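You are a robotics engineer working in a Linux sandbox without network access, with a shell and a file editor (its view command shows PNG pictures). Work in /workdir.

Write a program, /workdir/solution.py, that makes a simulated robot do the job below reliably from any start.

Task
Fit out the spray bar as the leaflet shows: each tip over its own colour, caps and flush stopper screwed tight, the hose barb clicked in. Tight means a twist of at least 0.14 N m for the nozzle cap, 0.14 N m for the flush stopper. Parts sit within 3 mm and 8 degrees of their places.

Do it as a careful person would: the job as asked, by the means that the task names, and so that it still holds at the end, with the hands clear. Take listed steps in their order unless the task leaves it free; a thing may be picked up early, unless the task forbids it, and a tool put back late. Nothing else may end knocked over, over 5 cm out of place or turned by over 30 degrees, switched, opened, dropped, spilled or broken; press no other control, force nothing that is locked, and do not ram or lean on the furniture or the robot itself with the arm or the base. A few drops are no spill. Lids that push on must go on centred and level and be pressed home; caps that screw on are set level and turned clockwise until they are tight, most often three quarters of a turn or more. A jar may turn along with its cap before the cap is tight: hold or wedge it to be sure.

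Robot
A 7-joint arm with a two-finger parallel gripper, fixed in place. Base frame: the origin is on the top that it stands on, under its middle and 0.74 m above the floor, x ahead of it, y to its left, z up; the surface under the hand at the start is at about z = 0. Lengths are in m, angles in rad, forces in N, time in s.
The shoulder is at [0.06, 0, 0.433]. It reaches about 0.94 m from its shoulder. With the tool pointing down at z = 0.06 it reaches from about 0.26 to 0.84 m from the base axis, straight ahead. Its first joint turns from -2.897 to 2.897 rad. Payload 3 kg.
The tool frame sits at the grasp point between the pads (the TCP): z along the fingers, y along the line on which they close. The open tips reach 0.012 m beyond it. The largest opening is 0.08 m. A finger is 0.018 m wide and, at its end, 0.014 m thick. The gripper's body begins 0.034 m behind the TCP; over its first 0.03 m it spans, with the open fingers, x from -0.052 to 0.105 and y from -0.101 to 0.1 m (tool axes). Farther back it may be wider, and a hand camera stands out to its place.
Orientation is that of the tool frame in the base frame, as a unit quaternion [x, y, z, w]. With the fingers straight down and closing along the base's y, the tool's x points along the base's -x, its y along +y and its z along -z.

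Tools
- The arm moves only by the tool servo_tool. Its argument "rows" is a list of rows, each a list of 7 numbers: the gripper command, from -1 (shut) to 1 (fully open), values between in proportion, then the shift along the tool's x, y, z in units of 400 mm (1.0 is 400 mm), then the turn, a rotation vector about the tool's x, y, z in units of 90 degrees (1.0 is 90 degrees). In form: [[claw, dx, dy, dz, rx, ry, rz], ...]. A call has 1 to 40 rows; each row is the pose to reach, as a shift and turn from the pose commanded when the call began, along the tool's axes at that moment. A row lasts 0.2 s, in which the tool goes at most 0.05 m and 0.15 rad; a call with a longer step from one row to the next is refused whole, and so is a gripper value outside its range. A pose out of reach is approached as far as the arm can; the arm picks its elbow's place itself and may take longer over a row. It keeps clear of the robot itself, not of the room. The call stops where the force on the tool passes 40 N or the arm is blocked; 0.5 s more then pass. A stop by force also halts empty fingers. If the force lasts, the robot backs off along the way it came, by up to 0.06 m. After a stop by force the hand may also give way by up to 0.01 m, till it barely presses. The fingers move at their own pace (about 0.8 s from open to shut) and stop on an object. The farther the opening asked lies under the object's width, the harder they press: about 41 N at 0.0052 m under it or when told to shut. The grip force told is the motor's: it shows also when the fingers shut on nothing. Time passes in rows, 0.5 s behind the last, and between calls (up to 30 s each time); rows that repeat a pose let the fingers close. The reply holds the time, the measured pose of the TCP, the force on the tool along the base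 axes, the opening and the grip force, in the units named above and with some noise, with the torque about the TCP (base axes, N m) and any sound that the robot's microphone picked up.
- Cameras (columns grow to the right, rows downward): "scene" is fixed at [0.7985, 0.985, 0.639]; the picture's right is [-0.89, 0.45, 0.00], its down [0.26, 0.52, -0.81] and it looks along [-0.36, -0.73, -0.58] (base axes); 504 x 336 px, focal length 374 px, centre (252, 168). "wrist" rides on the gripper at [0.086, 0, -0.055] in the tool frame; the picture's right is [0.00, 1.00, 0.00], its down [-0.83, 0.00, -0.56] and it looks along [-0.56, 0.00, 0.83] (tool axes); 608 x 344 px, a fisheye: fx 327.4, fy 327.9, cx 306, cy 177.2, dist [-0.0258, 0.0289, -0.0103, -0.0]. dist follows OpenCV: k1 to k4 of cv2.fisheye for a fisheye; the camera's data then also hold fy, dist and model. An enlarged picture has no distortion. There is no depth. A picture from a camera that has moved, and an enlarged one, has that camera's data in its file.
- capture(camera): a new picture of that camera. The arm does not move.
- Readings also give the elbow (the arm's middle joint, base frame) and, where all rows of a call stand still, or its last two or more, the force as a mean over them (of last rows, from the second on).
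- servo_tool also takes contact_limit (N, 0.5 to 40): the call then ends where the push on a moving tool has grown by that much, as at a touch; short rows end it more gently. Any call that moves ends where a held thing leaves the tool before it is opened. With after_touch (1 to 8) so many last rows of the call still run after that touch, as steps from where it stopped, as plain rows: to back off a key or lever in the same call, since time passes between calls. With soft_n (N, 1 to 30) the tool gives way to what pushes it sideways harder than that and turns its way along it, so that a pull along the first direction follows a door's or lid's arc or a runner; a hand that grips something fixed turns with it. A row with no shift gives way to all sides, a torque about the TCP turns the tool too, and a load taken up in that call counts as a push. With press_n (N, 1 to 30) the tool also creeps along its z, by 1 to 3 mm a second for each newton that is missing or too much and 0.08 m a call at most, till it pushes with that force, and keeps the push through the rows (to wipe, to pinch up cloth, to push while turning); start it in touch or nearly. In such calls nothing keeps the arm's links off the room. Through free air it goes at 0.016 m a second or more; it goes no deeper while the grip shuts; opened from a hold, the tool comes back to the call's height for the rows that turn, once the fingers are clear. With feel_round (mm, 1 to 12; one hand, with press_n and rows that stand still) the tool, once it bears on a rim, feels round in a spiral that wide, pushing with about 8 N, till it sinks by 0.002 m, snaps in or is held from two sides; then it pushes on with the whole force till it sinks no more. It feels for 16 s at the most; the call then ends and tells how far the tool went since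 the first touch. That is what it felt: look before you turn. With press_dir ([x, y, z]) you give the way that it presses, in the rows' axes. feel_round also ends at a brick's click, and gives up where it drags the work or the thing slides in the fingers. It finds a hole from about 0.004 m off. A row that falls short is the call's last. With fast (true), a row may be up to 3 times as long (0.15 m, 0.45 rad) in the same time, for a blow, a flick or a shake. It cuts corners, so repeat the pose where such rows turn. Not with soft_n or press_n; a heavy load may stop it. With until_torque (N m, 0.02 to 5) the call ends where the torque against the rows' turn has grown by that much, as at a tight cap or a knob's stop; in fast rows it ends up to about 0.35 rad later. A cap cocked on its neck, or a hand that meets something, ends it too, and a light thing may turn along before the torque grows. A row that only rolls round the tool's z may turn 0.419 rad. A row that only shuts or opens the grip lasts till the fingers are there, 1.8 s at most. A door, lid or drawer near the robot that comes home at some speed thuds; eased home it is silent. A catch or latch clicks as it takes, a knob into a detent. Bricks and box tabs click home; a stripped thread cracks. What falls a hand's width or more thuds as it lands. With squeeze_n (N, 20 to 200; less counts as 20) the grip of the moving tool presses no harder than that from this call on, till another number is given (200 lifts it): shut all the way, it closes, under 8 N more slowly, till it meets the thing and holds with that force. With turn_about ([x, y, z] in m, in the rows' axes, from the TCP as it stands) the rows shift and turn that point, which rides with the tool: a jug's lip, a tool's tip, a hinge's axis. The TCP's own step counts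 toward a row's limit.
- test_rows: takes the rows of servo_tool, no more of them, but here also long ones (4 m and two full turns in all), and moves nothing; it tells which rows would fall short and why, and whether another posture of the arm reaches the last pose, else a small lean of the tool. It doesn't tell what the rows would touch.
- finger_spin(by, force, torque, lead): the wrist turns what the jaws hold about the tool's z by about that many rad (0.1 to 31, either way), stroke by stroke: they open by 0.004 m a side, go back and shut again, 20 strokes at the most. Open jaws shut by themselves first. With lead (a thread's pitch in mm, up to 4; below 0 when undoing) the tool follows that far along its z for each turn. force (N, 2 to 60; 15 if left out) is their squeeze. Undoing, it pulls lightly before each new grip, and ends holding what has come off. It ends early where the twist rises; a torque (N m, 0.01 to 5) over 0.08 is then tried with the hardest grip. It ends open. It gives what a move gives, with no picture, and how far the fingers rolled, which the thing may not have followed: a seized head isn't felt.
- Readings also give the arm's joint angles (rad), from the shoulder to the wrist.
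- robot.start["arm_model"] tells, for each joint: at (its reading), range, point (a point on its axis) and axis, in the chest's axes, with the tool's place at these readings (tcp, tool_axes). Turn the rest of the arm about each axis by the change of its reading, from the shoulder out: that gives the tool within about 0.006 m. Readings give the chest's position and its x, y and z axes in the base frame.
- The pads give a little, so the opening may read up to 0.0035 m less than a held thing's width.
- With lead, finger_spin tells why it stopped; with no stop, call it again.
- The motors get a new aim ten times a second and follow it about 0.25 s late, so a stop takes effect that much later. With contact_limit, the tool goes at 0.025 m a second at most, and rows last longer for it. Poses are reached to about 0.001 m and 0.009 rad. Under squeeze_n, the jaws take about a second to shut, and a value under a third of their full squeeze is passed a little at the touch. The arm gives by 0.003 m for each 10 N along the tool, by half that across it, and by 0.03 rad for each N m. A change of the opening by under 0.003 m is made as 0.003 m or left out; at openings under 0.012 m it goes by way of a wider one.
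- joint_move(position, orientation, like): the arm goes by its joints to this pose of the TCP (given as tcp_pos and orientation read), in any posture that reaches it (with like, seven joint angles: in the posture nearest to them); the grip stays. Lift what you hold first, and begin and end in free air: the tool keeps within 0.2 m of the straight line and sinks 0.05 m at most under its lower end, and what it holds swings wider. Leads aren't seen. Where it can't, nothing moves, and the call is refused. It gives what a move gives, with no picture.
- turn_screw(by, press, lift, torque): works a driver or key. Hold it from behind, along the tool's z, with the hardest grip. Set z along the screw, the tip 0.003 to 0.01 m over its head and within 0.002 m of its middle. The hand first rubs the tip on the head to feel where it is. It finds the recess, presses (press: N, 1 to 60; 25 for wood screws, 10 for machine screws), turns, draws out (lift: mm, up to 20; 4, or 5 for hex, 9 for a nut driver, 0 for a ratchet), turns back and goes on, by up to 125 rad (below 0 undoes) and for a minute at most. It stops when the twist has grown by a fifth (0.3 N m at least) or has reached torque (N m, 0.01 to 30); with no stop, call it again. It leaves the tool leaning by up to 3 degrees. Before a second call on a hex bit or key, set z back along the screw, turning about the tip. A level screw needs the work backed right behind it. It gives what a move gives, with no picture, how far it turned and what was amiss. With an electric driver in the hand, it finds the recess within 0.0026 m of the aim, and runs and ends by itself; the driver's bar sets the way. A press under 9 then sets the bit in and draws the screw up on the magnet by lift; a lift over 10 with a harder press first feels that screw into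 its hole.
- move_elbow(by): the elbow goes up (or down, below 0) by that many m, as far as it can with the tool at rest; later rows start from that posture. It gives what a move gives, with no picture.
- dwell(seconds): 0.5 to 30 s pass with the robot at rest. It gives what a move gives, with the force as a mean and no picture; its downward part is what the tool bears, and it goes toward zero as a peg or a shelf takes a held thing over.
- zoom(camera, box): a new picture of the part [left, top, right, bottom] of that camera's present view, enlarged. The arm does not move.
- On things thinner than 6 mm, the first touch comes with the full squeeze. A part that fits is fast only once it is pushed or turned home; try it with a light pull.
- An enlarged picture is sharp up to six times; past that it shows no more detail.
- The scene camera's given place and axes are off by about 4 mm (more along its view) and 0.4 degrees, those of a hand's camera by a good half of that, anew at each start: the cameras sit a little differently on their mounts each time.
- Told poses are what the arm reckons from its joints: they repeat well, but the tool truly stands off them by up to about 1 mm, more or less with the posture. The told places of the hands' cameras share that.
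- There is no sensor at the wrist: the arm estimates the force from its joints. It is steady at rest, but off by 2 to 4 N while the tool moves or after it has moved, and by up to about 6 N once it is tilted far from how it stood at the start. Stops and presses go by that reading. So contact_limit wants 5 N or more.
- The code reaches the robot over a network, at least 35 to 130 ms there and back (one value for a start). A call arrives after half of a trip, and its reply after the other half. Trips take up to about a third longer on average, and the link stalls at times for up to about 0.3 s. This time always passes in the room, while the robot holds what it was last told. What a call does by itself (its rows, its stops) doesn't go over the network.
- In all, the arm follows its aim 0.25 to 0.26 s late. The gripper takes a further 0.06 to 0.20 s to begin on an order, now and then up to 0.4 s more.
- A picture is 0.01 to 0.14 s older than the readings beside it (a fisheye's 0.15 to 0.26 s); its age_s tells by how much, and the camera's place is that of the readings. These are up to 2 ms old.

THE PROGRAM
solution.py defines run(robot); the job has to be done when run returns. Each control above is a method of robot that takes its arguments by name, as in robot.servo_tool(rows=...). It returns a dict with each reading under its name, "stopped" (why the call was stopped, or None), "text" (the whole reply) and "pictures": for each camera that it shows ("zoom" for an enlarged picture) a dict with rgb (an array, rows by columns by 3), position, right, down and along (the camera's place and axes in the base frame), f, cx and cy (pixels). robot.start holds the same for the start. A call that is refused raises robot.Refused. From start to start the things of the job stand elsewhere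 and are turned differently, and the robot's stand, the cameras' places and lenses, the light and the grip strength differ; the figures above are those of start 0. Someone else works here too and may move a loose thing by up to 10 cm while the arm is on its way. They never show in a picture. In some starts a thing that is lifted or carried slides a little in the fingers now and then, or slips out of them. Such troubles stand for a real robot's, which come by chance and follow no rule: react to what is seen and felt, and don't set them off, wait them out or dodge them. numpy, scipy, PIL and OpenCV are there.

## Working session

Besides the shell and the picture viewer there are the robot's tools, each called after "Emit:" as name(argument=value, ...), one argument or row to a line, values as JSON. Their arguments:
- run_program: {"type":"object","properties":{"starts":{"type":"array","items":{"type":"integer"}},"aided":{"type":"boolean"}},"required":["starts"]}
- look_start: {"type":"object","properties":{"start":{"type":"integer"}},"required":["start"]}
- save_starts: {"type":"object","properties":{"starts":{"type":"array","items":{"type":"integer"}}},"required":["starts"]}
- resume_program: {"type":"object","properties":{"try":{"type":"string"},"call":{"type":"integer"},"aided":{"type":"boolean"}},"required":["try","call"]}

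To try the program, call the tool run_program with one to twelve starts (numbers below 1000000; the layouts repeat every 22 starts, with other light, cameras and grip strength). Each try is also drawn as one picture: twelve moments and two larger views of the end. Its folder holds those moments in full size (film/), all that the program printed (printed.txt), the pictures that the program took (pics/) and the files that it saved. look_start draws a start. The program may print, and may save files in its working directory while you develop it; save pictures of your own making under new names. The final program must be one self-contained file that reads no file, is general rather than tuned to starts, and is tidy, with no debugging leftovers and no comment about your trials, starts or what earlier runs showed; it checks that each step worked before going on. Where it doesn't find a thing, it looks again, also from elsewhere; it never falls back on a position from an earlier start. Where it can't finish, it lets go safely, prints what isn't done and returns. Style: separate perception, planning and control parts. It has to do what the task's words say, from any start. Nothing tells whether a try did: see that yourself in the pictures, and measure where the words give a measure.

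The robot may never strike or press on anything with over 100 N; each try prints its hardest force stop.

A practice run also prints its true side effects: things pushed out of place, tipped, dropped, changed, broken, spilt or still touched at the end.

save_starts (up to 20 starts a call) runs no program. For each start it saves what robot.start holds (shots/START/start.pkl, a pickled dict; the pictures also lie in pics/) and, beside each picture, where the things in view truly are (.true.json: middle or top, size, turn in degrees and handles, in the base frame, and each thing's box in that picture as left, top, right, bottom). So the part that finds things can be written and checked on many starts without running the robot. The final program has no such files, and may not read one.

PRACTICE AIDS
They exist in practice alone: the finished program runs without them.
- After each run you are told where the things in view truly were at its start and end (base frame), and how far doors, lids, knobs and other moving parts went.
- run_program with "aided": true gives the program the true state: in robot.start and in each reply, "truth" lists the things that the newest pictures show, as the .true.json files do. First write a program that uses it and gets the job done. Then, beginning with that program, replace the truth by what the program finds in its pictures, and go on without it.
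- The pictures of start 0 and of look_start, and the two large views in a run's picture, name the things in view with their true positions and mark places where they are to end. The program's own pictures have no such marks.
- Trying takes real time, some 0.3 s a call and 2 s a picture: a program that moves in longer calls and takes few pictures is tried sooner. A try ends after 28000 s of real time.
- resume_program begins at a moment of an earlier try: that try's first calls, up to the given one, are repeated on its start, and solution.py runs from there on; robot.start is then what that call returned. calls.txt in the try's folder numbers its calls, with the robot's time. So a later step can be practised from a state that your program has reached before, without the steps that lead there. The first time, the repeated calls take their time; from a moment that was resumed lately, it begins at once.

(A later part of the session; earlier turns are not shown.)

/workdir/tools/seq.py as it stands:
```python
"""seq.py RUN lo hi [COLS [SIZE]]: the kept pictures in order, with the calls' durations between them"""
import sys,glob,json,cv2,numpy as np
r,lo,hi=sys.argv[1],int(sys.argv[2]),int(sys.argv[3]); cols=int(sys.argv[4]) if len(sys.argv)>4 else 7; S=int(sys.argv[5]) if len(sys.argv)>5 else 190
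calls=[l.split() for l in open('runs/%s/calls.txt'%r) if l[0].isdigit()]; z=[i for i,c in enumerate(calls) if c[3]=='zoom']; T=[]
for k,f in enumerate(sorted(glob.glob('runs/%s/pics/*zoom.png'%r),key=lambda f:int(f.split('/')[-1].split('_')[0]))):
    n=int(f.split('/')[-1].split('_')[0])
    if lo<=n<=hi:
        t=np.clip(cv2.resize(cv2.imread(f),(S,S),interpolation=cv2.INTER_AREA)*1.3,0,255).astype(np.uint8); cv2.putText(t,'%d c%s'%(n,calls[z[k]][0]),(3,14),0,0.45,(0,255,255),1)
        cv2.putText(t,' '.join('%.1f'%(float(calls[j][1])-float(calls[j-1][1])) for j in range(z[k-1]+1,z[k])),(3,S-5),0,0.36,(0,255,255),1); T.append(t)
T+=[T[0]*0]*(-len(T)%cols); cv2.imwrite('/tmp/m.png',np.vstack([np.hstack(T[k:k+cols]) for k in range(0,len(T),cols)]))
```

Emit:
run_program(
  starts=[274,275,276,277,278,279,280,281,282,283,284,285],
)

```text
start 274: the program ran to its end; ended at 1271 s after 657 calls; force stops 0; side effects: none; picture: runs/055_start274/film.png
truly, at the start (base frame, m): nozzle strainer middle [0.626, 0.456, 0.017], turned 16.0 degrees; green nozzle tip middle [0.327, -0.108, 0.008], turned 179.0 degrees; nozzle strainer middle [0.475, 0.312, 0.017], turned 150.0 degrees; purple nozzle tip middle [0.342, 0.085, 0.008], turned -108.0 degrees; nozzle strainer middle [0.672, 0.229, 0.017], turned -95.0 degrees; yellow nozzle tip middle [0.498, 0.018, 0.008], turned -60.0 degrees; nozzle cap middle [0.451, 0.047, 0.01], turned 92.0 degrees; nozzle cap middle [0.281, -0.191, 0.01], turned 50.0 degrees; nozzle cap middle [0.581, -0.107, 0.01], turned 14.0 degrees; hose barb middle [0.595, 0.157, 0.014], turned -160.0 degrees; flush stopper middle [0.51, 0.294, 0.008], turned -115.0 degrees
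truly, at the end (base frame, m): green nozzle tip middle [0.569, 0.265, 0.09], turned -150.0 degrees; yellow nozzle tip middle [0.441, 0.138, 0.09], turned -47.0 degrees; nozzle cap middle [0.569, 0.265, 0.078], turned 105.0 degrees; nozzle cap middle [0.506, 0.201, 0.078], turned -180.0 degrees; nozzle cap middle [0.442, 0.138, 0.078], turned 60.0 degrees; hose barb middle [0.624, 0.32, 0.071], turned 66.0 degrees; flush stopper middle [0.387, 0.083, 0.067], turned -164.0 degrees; orange nozzle tip middle [0.32, -0.055, 0.019], turned -135.0 degrees; leaflet middle [0.779, 0.07, 0.133], turned -125.0 degrees
strainer, middle nozzle: stopped on the way: stopped in row 5: the held thing left the tool; the commanded pose is now the measured one
The spray bar is fitted out.

start 275: the program ran to its end; ended at 1197 s after 646 calls; force stops 2, the hardest at 40 N; side effects: none; picture: runs/055_start275/film.png
truly, at the start (base frame, m): nozzle strainer middle [0.758, -0.177, 0.017], turned 71.0 degrees; green nozzle tip middle [0.278, -0.1, 0.008], turned 146.0 degrees; nozzle strainer middle [0.755, 0.019, 0.017], turned 35.0 degrees; purple nozzle tip middle [0.22, -0.161, 0.008], turned -95.0 degrees; nozzle strainer middle [0.609, -0.001, 0.017], turned 90.0 degrees; yellow nozzle tip middle [0.043, -0.193, 0.008], turned 152.0 degrees; nozzle cap middle [0.317, 0.057, 0.01], turned -175.0 degrees; nozzle cap middle [0.277, -0.219, 0.01], turned 4.0 degrees; nozzle cap middle [0.21, -0.256, 0.01], turned 27.0 degrees; hose barb middle [0.333, -0.168, 0.009], turned -27.0 degrees; flush stopper middle [0.447, 0.068, 0.008], turned -117.0 degrees; leaflet middle [0.443, -0.41, 0.133], turned 179.0 degrees; orange nozzle tip middle [0.137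, -0.115, 0.019], turned 180.0 degrees
truly, at the end (base frame, m): purple nozzle tip middle [0.45, -0.065, 0.09], turned 73.0 degrees; yellow nozzle tip middle [0.359, -0.065, 0.09], turned -13.0 degrees; nozzle cap middle [0.45, -0.065, 0.078], turned -57.0 degrees; nozzle cap middle [0.54, -0.065, 0.078], turned 15.0 degrees; nozzle cap middle [0.36, -0.065, 0.078], turned -32.0 degrees; hose barb middle [0.618, -0.065, 0.071], turned 89.0 degrees; flush stopper middle [0.282, -0.065, 0.067], turned 0.0 degrees; orange nozzle tip middle [0.137, -0.115, 0.019], turned 180.0 degrees; leaflet middle [0.443, -0.41, 0.133], turned 179.0 degrees
hose barb, IN: stopped on the way: stopped in row 8: the held thing left the tool; the commanded pose is now the measured one
The spray bar is fitted out.

start 276: the program ran to its end; ended at 1346 s after 679 calls; force stops 0; side effects: none; picture: runs/055_start276/film.png
truly, at the start (base frame, m): nozzle strainer middle [0.474, -0.673, 0.022], turned -43.0 degrees; rubber seal middle [0.548, -0.682, 0.017], turned 135.0 degrees; green nozzle tip middle [0.088, -0.23, 0.008], turned 28.0 degrees; nozzle strainer middle [0.303, -0.576, 0.017], turned -64.0 degrees; rubber seal middle [0.513, -0.647, 0.017], turned 135.0 degrees; purple nozzle tip middle [-0.122, -0.252, 0.008], turned 100.0 degrees; nozzle strainer middle [0.546, -0.46, 0.017], turned -143.0 degrees; rubber seal middle [0.478, -0.611, 0.017], turned 135.0 degrees; yellow nozzle tip middle [0.098, -0.277, 0.008], turned 47.0 degrees; nozzle cap middle [0.251, -0.224, 0.01], turned 170.0 degrees; nozzle cap middle [0.142, -0.39, 0.01], turned -38.0 degrees; nozzle cap middle [-0.009, -0.332, 0.01], turned 118.0 degrees; hose barb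 middle [0.256, -0.468, 0.009], turned -79.0 degrees; flush stopper middle [0.259, -0.384, 0.008], turned 53.0 degrees
truly, at the end (base frame, m): purple nozzle tip middle [0.272, -0.435, 0.09], turned -178.0 degrees; yellow nozzle tip middle [0.209, -0.371, 0.09], turned 91.0 degrees; nozzle cap middle [0.272, -0.435, 0.078], turned -135.0 degrees; nozzle cap middle [0.336, -0.498, 0.078], turned 0.0 degrees; nozzle cap middle [0.209, -0.371, 0.078], turned 135.0 degrees; hose barb middle [0.391, -0.554, 0.071], turned 163.0 degrees; flush stopper middle [0.154, -0.316, 0.067], turned 90.0 degrees; orange nozzle tip middle [0.016, -0.249, 0.019], turned 135.0 degrees; leaflet middle [0.149, -0.748, 0.133], turned 133.0 degrees
seal, first nozzle: no free way leads there
The spray bar is fitted out.

start 277: the program ran to its end; ended at 1590 s after 829 calls; force stops 0; side effects: none; picture: runs/055_start277/film.png
truly, at the start (base frame, m): nozzle strainer middle [0.862, -0.213, 0.017], turned 60.0 degrees; rubber seal middle [0.77, -0.195, 0.017], turned -180.0 degrees; green nozzle tip middle [0.216, -0.178, 0.008], turned 91.0 degrees; nozzle strainer middle [0.489, -0.153, 0.017], turned -69.0 degrees; rubber seal middle [0.72, -0.195, 0.017], turned -180.0 degrees; purple nozzle tip middle [0.298, -0.134, 0.008], turned -54.0 degrees; nozzle strainer middle [0.442, -0.337, 0.022], turned -104.0 degrees; rubber seal middle [0.67, -0.195, 0.017], turned -180.0 degrees; yellow nozzle tip middle [0.336, -0.251, 0.008], turned 176.0 degrees; nozzle cap middle [0.208, -0.296, 0.01], turned -61.0 degrees; nozzle cap middle [0.29, -0.353, 0.01], turned -42.0 degrees; nozzle cap middle [0.16, -0.39, 0.01], turned -60.0 degrees; hose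 barb middle [0.289, -0.264, 0.009], turned -91.0 degrees; flush stopper middle [0.425, -0.176, 0.008], turned -107.0 degrees
truly, at the end (base frame, m): green nozzle tip middle [0.49, -0.215, 0.09], turned 43.0 degrees; purple nozzle tip middle [0.4, -0.215, 0.09], turned -99.0 degrees; yellow nozzle tip middle [0.31, -0.214, 0.09], turned -176.0 degrees; nozzle cap middle [0.4, -0.215, 0.078], turned -58.0 degrees; nozzle cap middle [0.49, -0.215, 0.078], turned -14.0 degrees; nozzle cap middle [0.31, -0.215, 0.078], turned -45.0 degrees; hose barb middle [0.568, -0.215, 0.071], turned 90.0 degrees; flush stopper middle [0.232, -0.215, 0.067], turned -30.0 degrees; orange nozzle tip middle [0.087, -0.265, 0.019], turned 180.0 degrees; leaflet middle [0.5, -0.546, 0.133], turned -179.0 degrees
strainer, middle nozzle: stopped on the way: stopped in row 3: the held thing left the tool; the commanded pose is now the measured one
seal, middle nozzle: it slipped out of the fingers
cap, third nozzle: the fingers missed it
cap, third nozzle: it slipped out of the fingers
cap, third nozzle: stopped on the way: stopped in row 8: the held thing left the tool; the commanded pose is now the measured one
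The spray bar is fitted out.

start 278: the program ran to its end; ended at 1442 s after 733 calls; force stops 1, the hardest at 40 N; side effects: none; picture: runs/055_start278/film.png
truly, at the start (base frame, m): nozzle strainer middle [0.75, 0.306, 0.017], turned -142.0 degrees; rubber seal middle [0.647, 0.583, 0.017], turned -135.0 degrees; green nozzle tip middle [0.445, 0.175, 0.008], turned 7.0 degrees; nozzle strainer middle [0.677, 0.364, 0.017], turned 133.0 degrees; rubber seal middle [0.612, 0.548, 0.017], turned -135.0 degrees; purple nozzle tip middle [0.189, -0.074, 0.008], turned 89.0 degrees; nozzle strainer middle [0.594, 0.265, 0.017], turned 134.0 degrees; rubber seal middle [0.576, 0.513, 0.017], turned -135.0 degrees; yellow nozzle tip middle [0.392, 0.044, 0.008], turned 37.0 degrees; nozzle cap middle [0.216, 0.288, 0.01], turned 131.0 degrees; nozzle cap middle [0.306, 0.019, 0.01], turned 112.0 degrees; nozzle cap middle [0.234, 0.209, 0.01], turned 30.0 degrees; hose barb middle [0.291, 0.314, 0.009], turned 85.0 degrees; flush stopper middle [0.386, 0.478, 0.008], turned -127.0 degrees; leaflet middle [0.588, 0.057, 0.133], turned -133.0 degrees; orange nozzle tip middle [0.214, 0.051, 0.019], turned -135.0 degrees
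truly, at the end (base frame, m): green nozzle tip middle [0.463, 0.371, 0.09], turned 42.0 degrees; purple nozzle tip middle [0.399, 0.308, 0.09], turned 86.0 degrees; yellow nozzle tip middle [0.336, 0.244, 0.09], turned 99.0 degrees; nozzle cap middle [0.336, 0.244, 0.078], turned 120.0 degrees; nozzle cap middle [0.463, 0.371, 0.078], turned 150.0 degrees; nozzle cap middle [0.4, 0.308, 0.078], turned -105.0 degrees; hose barb middle [0.518, 0.426, 0.071], turned -60.0 degrees; flush stopper middle [0.281, 0.189, 0.067], turned 180.0 degrees; orange nozzle tip middle [0.214, 0.051, 0.019], turned -135.0 degrees; leaflet middle [0.588, 0.057, 0.133], turned -133.0 degrees
strainer, middle nozzle: stopped on the way: stopped in row 4: the held thing left the tool; the commanded pose is now the measured one
seal, third nozzle: stopped on the way: stopped in row 7: the held thing left the tool; the commanded pose is now the measured one
seal, third nozzle: it doesn't sit right
The spray bar is fitted out.

start 279: the program ran to its end; ended at 1226 s after 619 calls; force stops 0; side effects: none; picture: runs/055_start279/film.png
truly, at the start (base frame, m): nozzle strainer middle [0.644, 0.207, 0.017], turned 57.0 degrees; rubber seal middle [0.647, 0.371, 0.017], turned -135.0 degrees; green nozzle tip middle [0.373, -0.084, 0.008], turned -111.0 degrees; nozzle strainer middle [0.573, 0.219, 0.017], turned -59.0 degrees; rubber seal middle [0.612, 0.336, 0.017], turned -135.0 degrees; purple nozzle tip middle [0.294, -0.248, 0.008], turned 134.0 degrees; nozzle strainer middle [0.746, 0.407, 0.017], turned 5.0 degrees; rubber seal middle [0.576, 0.3, 0.017], turned -135.0 degrees; yellow nozzle tip middle [0.42, 0.055, 0.008], turned -92.0 degrees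; nozzle cap middle [0.24, 0.157, 0.01], turned -11.0 degrees; nozzle cap middle [0.173, -0.277, 0.01], turned -80.0 degrees; nozzle cap middle [0.315, -0.105, 0.01], turned 104.0 degrees; hose barb middle [0.427, 0.373, 0.009], turned -82.0 degrees; flush stopper middle [0.363, 0.168, 0.008], turned 168.0 degrees
truly, at the end (base frame, m): green nozzle tip middle [0.463, 0.159, 0.09], turned -93.0 degrees; purple nozzle tip middle [0.4, 0.095, 0.09], turned -106.0 degrees; yellow nozzle tip middle [0.336, 0.032, 0.09], turned -61.0 degrees; nozzle cap middle [0.336, 0.032, 0.078], turned -59.0 degrees; nozzle cap middle [0.4, 0.095, 0.078], turned 17.0 degrees; nozzle cap middle [0.463, 0.159, 0.078], turned -179.0 degrees; hose barb middle [0.518, 0.214, 0.071], turned 121.0 degrees; flush stopper middle [0.281, -0.023, 0.067], turned -164.0 degrees; orange nozzle tip middle [0.214, -0.161, 0.019], turned -135.0 degrees; leaflet middle [0.576, -0.083, 0.133], turned -136.0 degrees
flush stopper, FLUSH: no free way leads there
The spray bar is fitted out.

start 280: the program ran to its end; ended at 1157 s after 612 calls; force stops 0; side effects: none; picture: runs/055_start280/film.png
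truly, at the start (base frame, m): nozzle strainer middle [0.647, 0.539, 0.017], turned -5.0 degrees; green nozzle tip middle [0.277, 0.038, 0.008], turned -162.0 degrees; nozzle strainer middle [0.741, 0.353, 0.022], turned -117.0 degrees; purple nozzle tip middle [0.39, -0.156, 0.008], turned 100.0 degrees; nozzle strainer middle [0.614, 0.33, 0.017], turned -154.0 degrees; yellow nozzle tip middle [0.433, 0.056, 0.008], turned -7.0 degrees; nozzle cap middle [0.464, -0.059, 0.01], turned -88.0 degrees; nozzle cap middle [0.303, 0.201, 0.01], turned -59.0 degrees; nozzle cap middle [0.311, -0.162, 0.01], turned 141.0 degrees; hose barb middle [0.244, 0.082, 0.009], turned -62.0 degrees; flush stopper middle [0.353, -0.005, 0.008], turned -13.0 degrees
truly, at the end (base frame, m): green nozzle tip middle [0.534, 0.23, 0.09], turned -28.0 degrees; purple nozzle tip middle [0.47, 0.166, 0.09], turned 115.0 degrees; yellow nozzle tip middle [0.407, 0.102, 0.09], turned 26.0 degrees; nozzle cap middle [0.534, 0.23, 0.078], turned -30.0 degrees; nozzle cap middle [0.407, 0.103, 0.078], turned -59.0 degrees; nozzle cap middle [0.47, 0.166, 0.078], turned 165.0 degrees; hose barb middle [0.589, 0.285, 0.071], turned 173.0 degrees; flush stopper middle [0.351, 0.047, 0.067], turned 165.0 degrees; orange nozzle tip middle [0.284, -0.091, 0.019], turned -135.0 degrees; leaflet middle [0.611, -0.153, 0.133], turned -144.0 degrees
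The spray bar is fitted out.

start 281: the program ran to its end; ended at 1164 s after 612 calls; force stops 0; side effects: none; picture: runs/055_start281/film.png
truly, at the start (base frame, m): nozzle strainer middle [0.855, 0.194, 0.017], turned 138.0 degrees; rubber seal middle [0.718, 0.442, 0.017], turned -135.0 degrees; green nozzle tip middle [0.456, 0.054, 0.008], turned 150.0 degrees; nozzle strainer middle [0.646, 0.229, 0.017], turned -58.0 degrees; rubber seal middle [0.682, 0.407, 0.017], turned -135.0 degrees; purple nozzle tip middle [0.247, -0.177, 0.008], turned -139.0 degrees; nozzle strainer middle [0.529, 0.491, 0.017], turned 117.0 degrees; rubber seal middle [0.647, 0.371, 0.017], turned -135.0 degrees; yellow nozzle tip middle [0.291, 0.091, 0.008], turned 166.0 degrees; nozzle cap middle [0.413, 0.149, 0.01], turned 44.0 degrees; nozzle cap middle [0.394, 0.019, 0.01], turned -45.0 degrees; nozzle cap middle [0.322, 0.138, 0.01], turned 84.0 degrees; hose barb middle [0.477, 0.412, 0.009], turned -73.0 degrees; flush stopper middle [0.391, -0.088, 0.008], turned 21.0 degrees
truly, at the end (base frame, m): green nozzle tip middle [0.534, 0.23, 0.09], turned -179.0 degrees; purple nozzle tip middle [0.47, 0.166, 0.09], turned -69.0 degrees; yellow nozzle tip middle [0.406, 0.102, 0.09], turned -163.0 degrees; nozzle cap middle [0.407, 0.103, 0.078], turned 47.0 degrees; nozzle cap middle [0.534, 0.23, 0.078], turned 0.0 degrees; nozzle cap middle [0.47, 0.166, 0.078], turned 90.0 degrees; hose barb middle [0.589, 0.285, 0.071], turned 135.0 degrees; flush stopper middle [0.351, 0.047, 0.067], turned -179.0 degrees; orange nozzle tip middle [0.284, -0.091, 0.019], turned -135.0 degrees; leaflet middle [0.72, -0.066, 0.133], turned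 -133.0 degrees
The spray bar is fitted out.

start 282: the program ran to its end; ended at 1171 s after 610 calls; force stops 0; side effects: none; picture: runs/055_start282/film.png
truly, at the start (base frame, m): nozzle strainer middle [0.622, -0.103, 0.017], turned -124.0 degrees; rubber seal middle [0.87, -0.195, 0.017], turned -180.0 degrees; green nozzle tip middle [0.286, -0.093, 0.008], turned 74.0 degrees; nozzle strainer middle [0.627, -0.02, 0.017], turned -58.0 degrees; rubber seal middle [0.82, -0.195, 0.017], turned -180.0 degrees; purple nozzle tip middle [0.284, -0.215, 0.008], turned 20.0 degrees; nozzle strainer middle [0.815, -0.047, 0.017], turned -159.0 degrees; rubber seal middle [0.77, -0.195, 0.017], turned -180.0 degrees; yellow nozzle tip middle [0.121, -0.275, 0.013], turned -125.0 degrees; nozzle cap middle [0.3, -0.384, 0.01], turned 5.0 degrees; nozzle cap middle [0.231, -0.404, 0.01], turned 77.0 degrees; nozzle cap middle [0.398, -0.379, 0.01], turned 67.0 degrees; hose barb middle [0.273, -0.163, 0.009], turned 39.0 degrees; flush stopper middle [0.431, -0.262, 0.008], turned -81.0 degrees; orange nozzle tip middle [0.187, -0.265, 0.019], turned 180.0 degrees; leaflet middle [0.495, -0.548, 0.133], turned 174.0 degrees
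truly, at the end (base frame, m): green nozzle tip middle [0.59, -0.216, 0.09], turned 57.0 degrees; purple nozzle tip middle [0.5, -0.215, 0.09], turned -44.0 degrees; yellow nozzle tip middle [0.409, -0.215, 0.09], turned -124.0 degrees; nozzle cap middle [0.5, -0.215, 0.078], turned 31.0 degrees; nozzle cap middle [0.59, -0.215, 0.078], turned 105.0 degrees; nozzle cap middle [0.41, -0.215, 0.078], turned 121.0 degrees; hose barb middle [0.668, -0.215, 0.071], turned 26.0 degrees; flush stopper middle [0.332, -0.215, 0.067], turned 0.0 degrees; orange nozzle tip middle [0.187, -0.265, 0.019], turned 180.0 degrees; leaflet middle [0.495, -0.548, 0.133], turned 174.0 degrees
The spray bar is fitted out.

start 283: the program ran to its end; ended at 1301 s after 670 calls; force stops 0; side effects: none; picture: runs/055_start283/film.png
truly, at the start (base frame, m): nozzle strainer middle [0.718, 0.271, 0.017], turned -101.0 degrees; rubber seal middle [0.647, 0.442, 0.017], turned -135.0 degrees; green nozzle tip middle [0.217, -0.166, 0.008], turned 75.0 degrees; nozzle strainer middle [0.409, 0.217, 0.017], turned -16.0 degrees; rubber seal middle [0.612, 0.406, 0.017], turned -135.0 degrees; nozzle strainer middle [0.748, 0.479, 0.017], turned -137.0 degrees; rubber seal middle [0.576, 0.371, 0.017], turned -135.0 degrees; yellow nozzle tip middle [0.402, -0.015, 0.008], turned 127.0 degrees; nozzle cap middle [0.253, 0.147, 0.01], turned 106.0 degrees; nozzle cap middle [0.299, 0.194, 0.01], turned -145.0 degrees; nozzle cap middle [0.361, 0.062, 0.01], turned -70.0 degrees; hose barb middle [0.339, -0.062, 0.009], turned -82.0 degrees; flush stopper middle [0.425, 0.125, 0.008], turned -97.0 degrees; leaflet middle [0.675, -0.035, 0.133], turned -129.0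 degrees; orange nozzle tip middle [0.214, -0.091, 0.019], turned -135.0 degrees
truly, at the end (base frame, m): green nozzle tip middle [0.463, 0.229, 0.09], turned -2.0 degrees; purple nozzle tip middle [0.4, 0.166, 0.09], turned -64.0 degrees; yellow nozzle tip middle [0.337, 0.103, 0.09], turned 28.0 degrees; nozzle cap middle [0.463, 0.23, 0.078], turned 77.0 degrees; nozzle cap middle [0.336, 0.102, 0.078], turned 166.0 degrees; nozzle cap middle [0.4, 0.166, 0.078], turned -44.0 degrees; hose barb middle [0.518, 0.285, 0.071], turned 90.0 degrees; flush stopper middle [0.281, 0.047, 0.067], turned -165.0 degrees; orange nozzle tip middle [0.214, -0.091, 0.019], turned -135.0 degrees; leaflet middle [0.675, -0.035, 0.133], turned -129.0 degrees
The spray bar is fitted out.

start 284: the program ran to its end; ended at 1238 s after 626 calls; force stops 0; side effects: none; picture: runs/055_start284/film.png
truly, at the start (base frame, m): nozzle strainer middle [0.731, 0.272, 0.017], turned 162.0 degrees; rubber seal middle [0.753, 0.477, 0.017], turned -135.0 degrees; green nozzle tip middle [0.551, 0.018, 0.008], turned -169.0 degrees; nozzle strainer middle [0.538, 0.435, 0.017], turned 92.0 degrees; rubber seal middle [0.718, 0.442, 0.017], turned -135.0 degrees; purple nozzle tip middle [0.358, -0.168, 0.008], turned -153.0 degrees; nozzle strainer middle [0.683, 0.223, 0.017], turned 169.0 degrees; rubber seal middle [0.682, 0.406, 0.017], turned -135.0 degrees; yellow nozzle tip middle [0.304, 0.055, 0.008], turned -78.0 degrees; nozzle cap middle [0.475, 0.111, 0.01], turned 11.0 degrees; nozzle cap middle [0.363, 0.227, 0.01], turned -114.0 degrees; nozzle cap middle [0.195, -0.029, 0.01], turned -13.0 degrees; hose barb middle [0.42, -0.065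, 0.009], turned 142.0 degrees; flush stopper middle [0.536, 0.362, 0.008], turned 16.0 degrees; leaflet middle [0.721, 0.002, 0.133], turned -135.0 degrees
truly, at the end (base frame, m): green nozzle tip middle [0.569, 0.265, 0.09], turned -124.0 degrees; purple nozzle tip middle [0.506, 0.201, 0.09], turned -76.0 degrees; yellow nozzle tip middle [0.442, 0.137, 0.09], turned -82.0 degrees; nozzle cap middle [0.442, 0.138, 0.078], turned 30.0 degrees; nozzle cap middle [0.569, 0.265, 0.078], turned -135.0 degrees; nozzle cap middle [0.506, 0.201, 0.078], turned -45.0 degrees; hose barb middle [0.624, 0.32, 0.071], turned 135.0 degrees; flush stopper middle [0.387, 0.083, 0.067], turned -180.0 degrees; orange nozzle tip middle [0.32, -0.055, 0.019], turned -135.0 degrees; leaflet middle [0.721, 0.002, 0.133], turned -135.0 degrees
strainer, first nozzle: it isn't where it was
The spray bar is fitted out.

start 285: the program ran to its end; ended at 1137 s after 613 calls; force stops 0; side effects: none; picture: runs/055_start285/film.png
truly, at the start (base frame, m): nozzle strainer middle [0.849, 0.238, 0.017], turned -27.0 degrees; rubber seal middle [0.753, 0.477, 0.017], turned -135.0 degrees; green nozzle tip middle [0.291, 0.151, 0.008], turned 87.0 degrees; nozzle strainer middle [0.489, 0.303, 0.017], turned -19.0 degrees; rubber seal middle [0.718, 0.442, 0.017], turned -135.0 degrees; purple nozzle tip middle [0.318, 0.054, 0.008], turned -22.0 degrees; nozzle strainer middle [0.698, 0.218, 0.017], turned -88.0 degrees; rubber seal middle [0.682, 0.406, 0.017], turned -135.0 degrees; yellow nozzle tip middle [0.397, 0.023, 0.008], turned 125.0 degrees; nozzle cap middle [0.509, 0.047, 0.01], turned 101.0 degrees; nozzle cap middle [0.46, 0.213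, 0.01], turned 124.0 degrees; nozzle cap middle [0.367, 0.269, 0.01], turned 61.0 degrees; hose barb middle [0.515, 0.34, 0.009], turned 115.0 degrees; flush stopper middle [0.659, 0.13, 0.008], turned 83.0 degrees; orange nozzle tip middle [0.32, -0.055, 0.019], turned -135.0 degrees; leaflet middle [0.745, -0.015, 0.133], turned -139.0 degrees
truly, at the end (base frame, m): green nozzle tip middle [0.569, 0.265, 0.09], turned -30.0 degrees; purple nozzle tip middle [0.506, 0.201, 0.09], turned -102.0 degrees; yellow nozzle tip middle [0.442, 0.138, 0.09], turned 159.0 degrees; nozzle cap middle [0.442, 0.138, 0.078], turned 106.0 degrees; nozzle cap middle [0.569, 0.265, 0.078], turned 105.0 degrees; nozzle cap middle [0.506, 0.201, 0.078], turned 60.0 degrees; hose barb middle [0.624, 0.32, 0.071], turned 134.0 degrees; flush stopper middle [0.387, 0.083, 0.067], turned -180.0 degrees; orange nozzle tip middle [0.32, -0.055, 0.019], turned -135.0 degrees; leaflet middle [0.745, -0.015, 0.133], turned -139.0 degrees
flush stopper, FLUSH: stopped on the way: stopped in row 10: the held thing left the tool; the commanded pose is now the measured one
The spray bar is fitted out.
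```

```bash
cd /workdir && python3 tools/verify.py 055_start274:0.506,0.201,45 055_start275:0.45,-0.065,0 055_start276:0.272,-0.435,-45 055_start277:0.4,-0.215,0 055_start278:0.4,0.308,45 055_start279:0.4,0.095,45 055_start280:0.47,0.166,45 055_start281:0.47,0.166,45 055_start282:0.5,-0.215,0 055_start283:0.4,0.166,45 055_start284:0.506,0.201,45 055_start285:0.506,0.201,45 && echo ok
```

```text
ok
```

View /tmp/m.png

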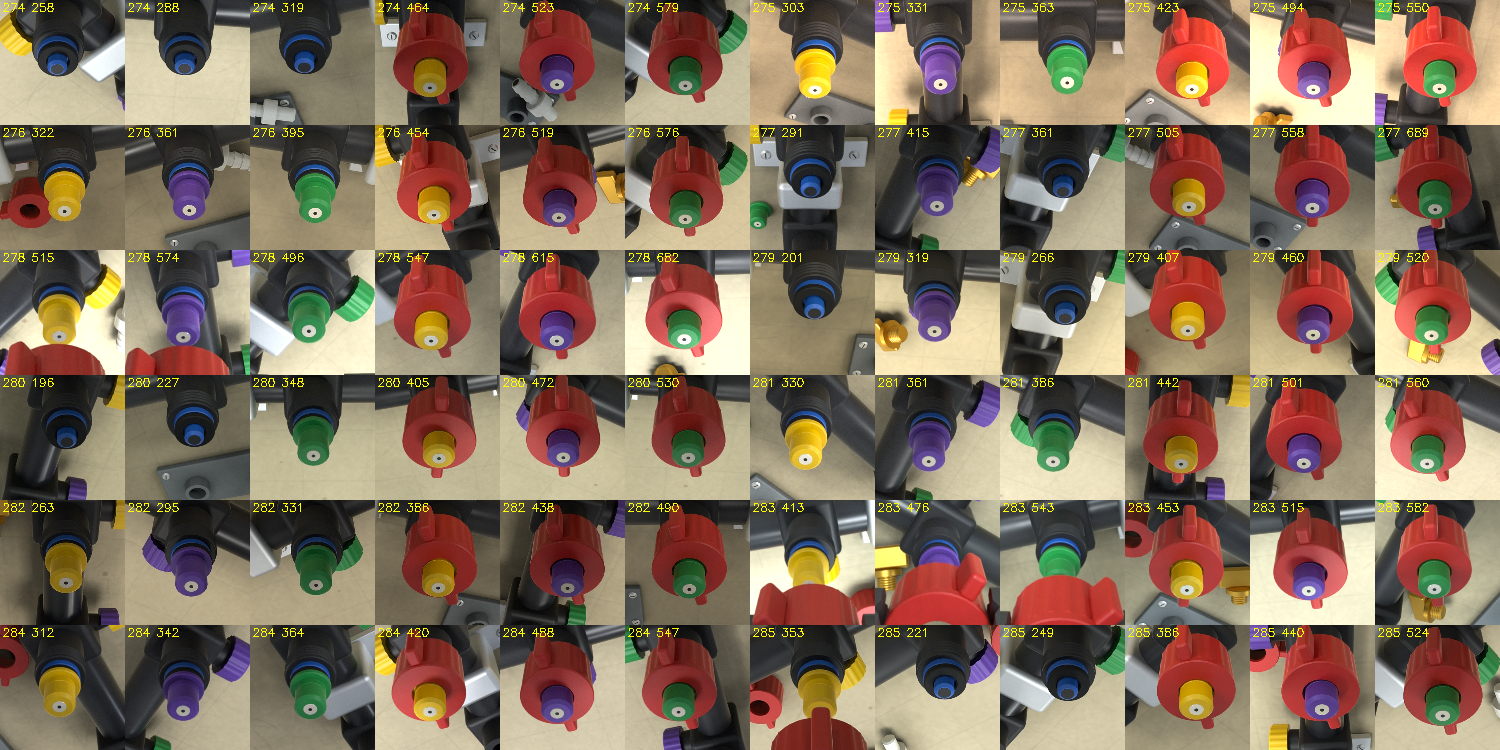

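```bash
cd /workdir && python3 tools/seq.py 055_start283 195 410 12 125 && echo ok; cat runs/055_start275/printed.txt; grep -c . runs/055_start275/calls.txt
```

```text
ok
hose barb, IN: stopped on the way: stopped in row 8: the held thing left the tool; the commanded pose is now the measured one
The spray bar is fitted out.
643
```

View /tmp/m.png

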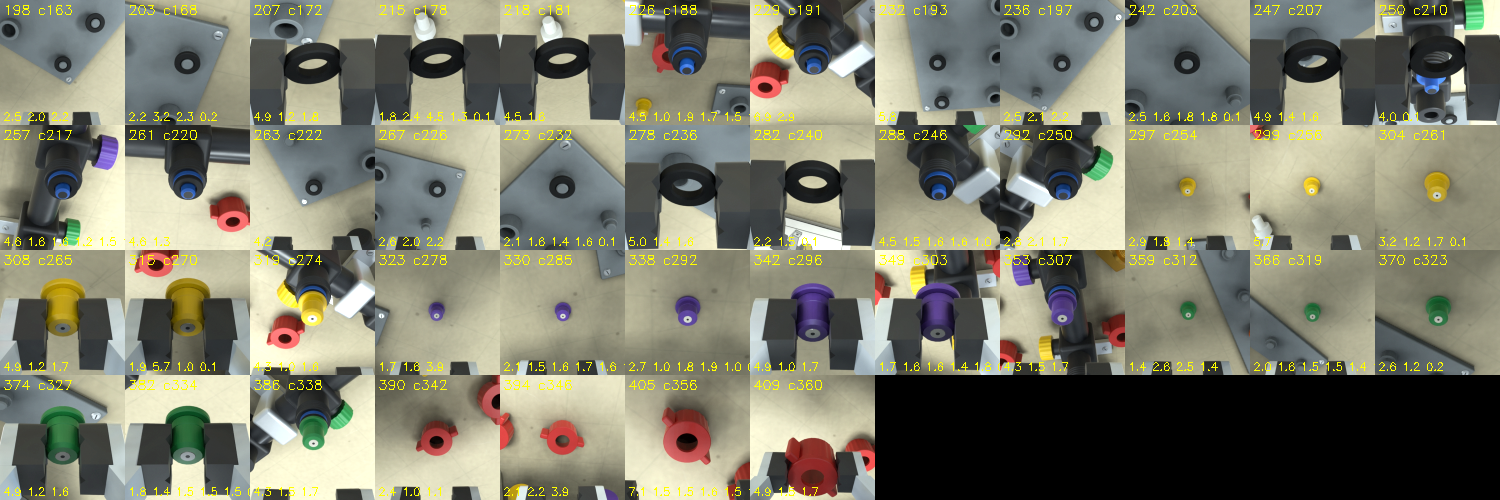

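```bash
cd /workdir && md5sum solution.py runs/055_start285/solution.py runs/054_start262/solution.py; grep -n -iE "truth|open\(|pickle|imwrite|imread|debug|trial|todo|aided|runs/|start [0-9]" solution.py | grep -v "arm.open(\|self.open(\|def open(" ; echo ---; grep -n "print(" solution.py; echo ---; grep -n "#" solution.py | cut -c1-150; python3 -m py_compile solution.py && echo compiled
```

```text
59a596a7c960f2cb5dcb8d6c327a36a0  solution.py
59a596a7c960f2cb5dcb8d6c327a36a0  runs/055_start285/solution.py
59a596a7c960f2cb5dcb8d6c327a36a0  runs/054_start262/solution.py
772:        mount, offsets, trial = unpack(x)
775:            place = (error @ s.view.tool @ mount).local(trial.mouth(s.port, CHAMFER))
---
2167:                print(f"{kind.name}, {port.name}: {setback}")
2497:        print(f"Giving up: {trouble}")
2500:    print(f"Not done: {undone}" if undone else "The spray bar is fitted out.")
---
110:# ---------------------------------------------------------------------------- shapes
167:    span: tuple              # the stretch that the pads touch
169:    lowest: float            # the fingers stay above this place
170:    across: tuple = None     # the line on which the pads close and its leeway (degrees); None: any
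179:    rests: tuple             # tilt and spin (degrees) in which it lies still
181:    heights: tuple           # of its lower end over the table (mm): where the port begins to guide it, set on, home
232:# The seal as the pads may squash it, which close along its y.
252:# How the upright hand takes a part to drive it home (mm): the TCP's height over its lower end, and the opening.
261:    match: float = 1.0       # how well the pictures bore it out, from 0 to 1
311:# The bar's frame lies on the table under the middle nozzle, x towards IN, y towards the knobs.
323:SHOULDER = 15.2 * MM         # of the pegs that the seals lie on
331:    studs: tuple             # x, y, radius and height of each, from the plate's middle
346:# The leaflet's frame lies under the middle of its lower edge, y towards the reader.
350:# What stands beside and behind the leaflet is not looked at, so the arm stays out of there; then comes the wall.
353:# One finger in the tool's axes, from its pad's face outwards.
356:# Three straight edges of a finger's dark pad, by their ends: at the tip, on the outside and at the rear.
370:# The robot's stand in the base frame, and the berth that the hand has to give its body.
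377:# ---------------------------------------------------------------------------- perception
379:# Colours are judged against the table's: hue (degrees, from red over yellow) and its leeway.
654:    paints: dict             # each nozzle's knob colour
779:    spread = np.array([2.5 * MM, 2.5 * MM, 4 * MM, 0.004, 0.004, 0.004,      # the camera's seat
780:                       0.001, 0.001, 0.001, 0.001, 0.002, 0.002, 0.002,      # the joints
781:                       0.05, 0.05, 0.3 * MM, 0.2])                           # the bar
1031:REACH = 1.02                 # parts farther than this from the base axis are of no use
1040:        self.unchecked = {}      # for a port, the part on top of it that isn't yet known to be home
1041:        self.tried = []          # working poses of the tool; if one is wanted again, it has done no good
1110:# ---------------------------------------------------------------------------- planning
1221:HIGH = 0.17                  # from this height on, a joint move may stray as far as it can without touching the bar
1307:    poses: list              # the first lies in free air, the last is the working pose
1308:    gap: float               # the fingers' opening on the way
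1311:    shut: float = None       # the opening on the way back, if the fingers close
1416:# How the hand may lean while one fingertip works on a part: pitch and roll (degrees), and the openings (mm).
1816:# ---------------------------------------------------------------------------- control
1835:        self.load = None                         # the part that was taken, in the tool's frame
1836:        self.lost = False                        # whether it is known to have fallen out
1837:        self.barred = []                         # postures that the arm has failed to reach since its last whole route
1838:        self.offsets = np.zeros(7)               # how far the joints truly stand off their readings
2118:# Where a part is tried when it doesn't go in at once: ahead and sideways of the hand.
compiled
```

```bash
cd /workdir && for r in runs/054_* runs/055_*; do echo "$r drops=$(grep -cE 'left the tool|slipped out' $r/printed.txt) other=$(grep -vcE 'left the tool|slipped out|fitted out' $r/printed.txt)"; done | awk '{print} /drops=[1-9]/{n++; split($2,a,"="); d+=a[2]} END{print n" tries with drops, "d" drops"}' | tail -25
```

```text
runs/054_start262 drops=3 other=1
runs/054_start263 drops=1 other=3
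runs/054_start264 drops=0 other=0
runs/054_start265 drops=0 other=1
runs/054_start266 drops=1 other=2
runs/054_start267 drops=0 other=2
runs/054_start268 drops=0 other=1
runs/054_start269 drops=0 other=1
runs/054_start270 drops=0 other=1
runs/054_start271 drops=0 other=1
runs/054_start272 drops=0 other=1
runs/054_start273 drops=0 other=0
runs/055_start274 drops=1 other=0
runs/055_start275 drops=1 other=0
runs/055_start276 drops=0 other=1
runs/055_start277 drops=4 other=1
runs/055_start278 drops=2 other=1
runs/055_start279 drops=0 other=1
runs/055_start280 drops=0 other=0
runs/055_start281 drops=0 other=0
runs/055_start282 drops=0 other=0
runs/055_start283 drops=0 other=0
runs/055_start284 drops=0 other=1
runs/055_start285 drops=1 other=0
8 tries with drops, 14 drops
```

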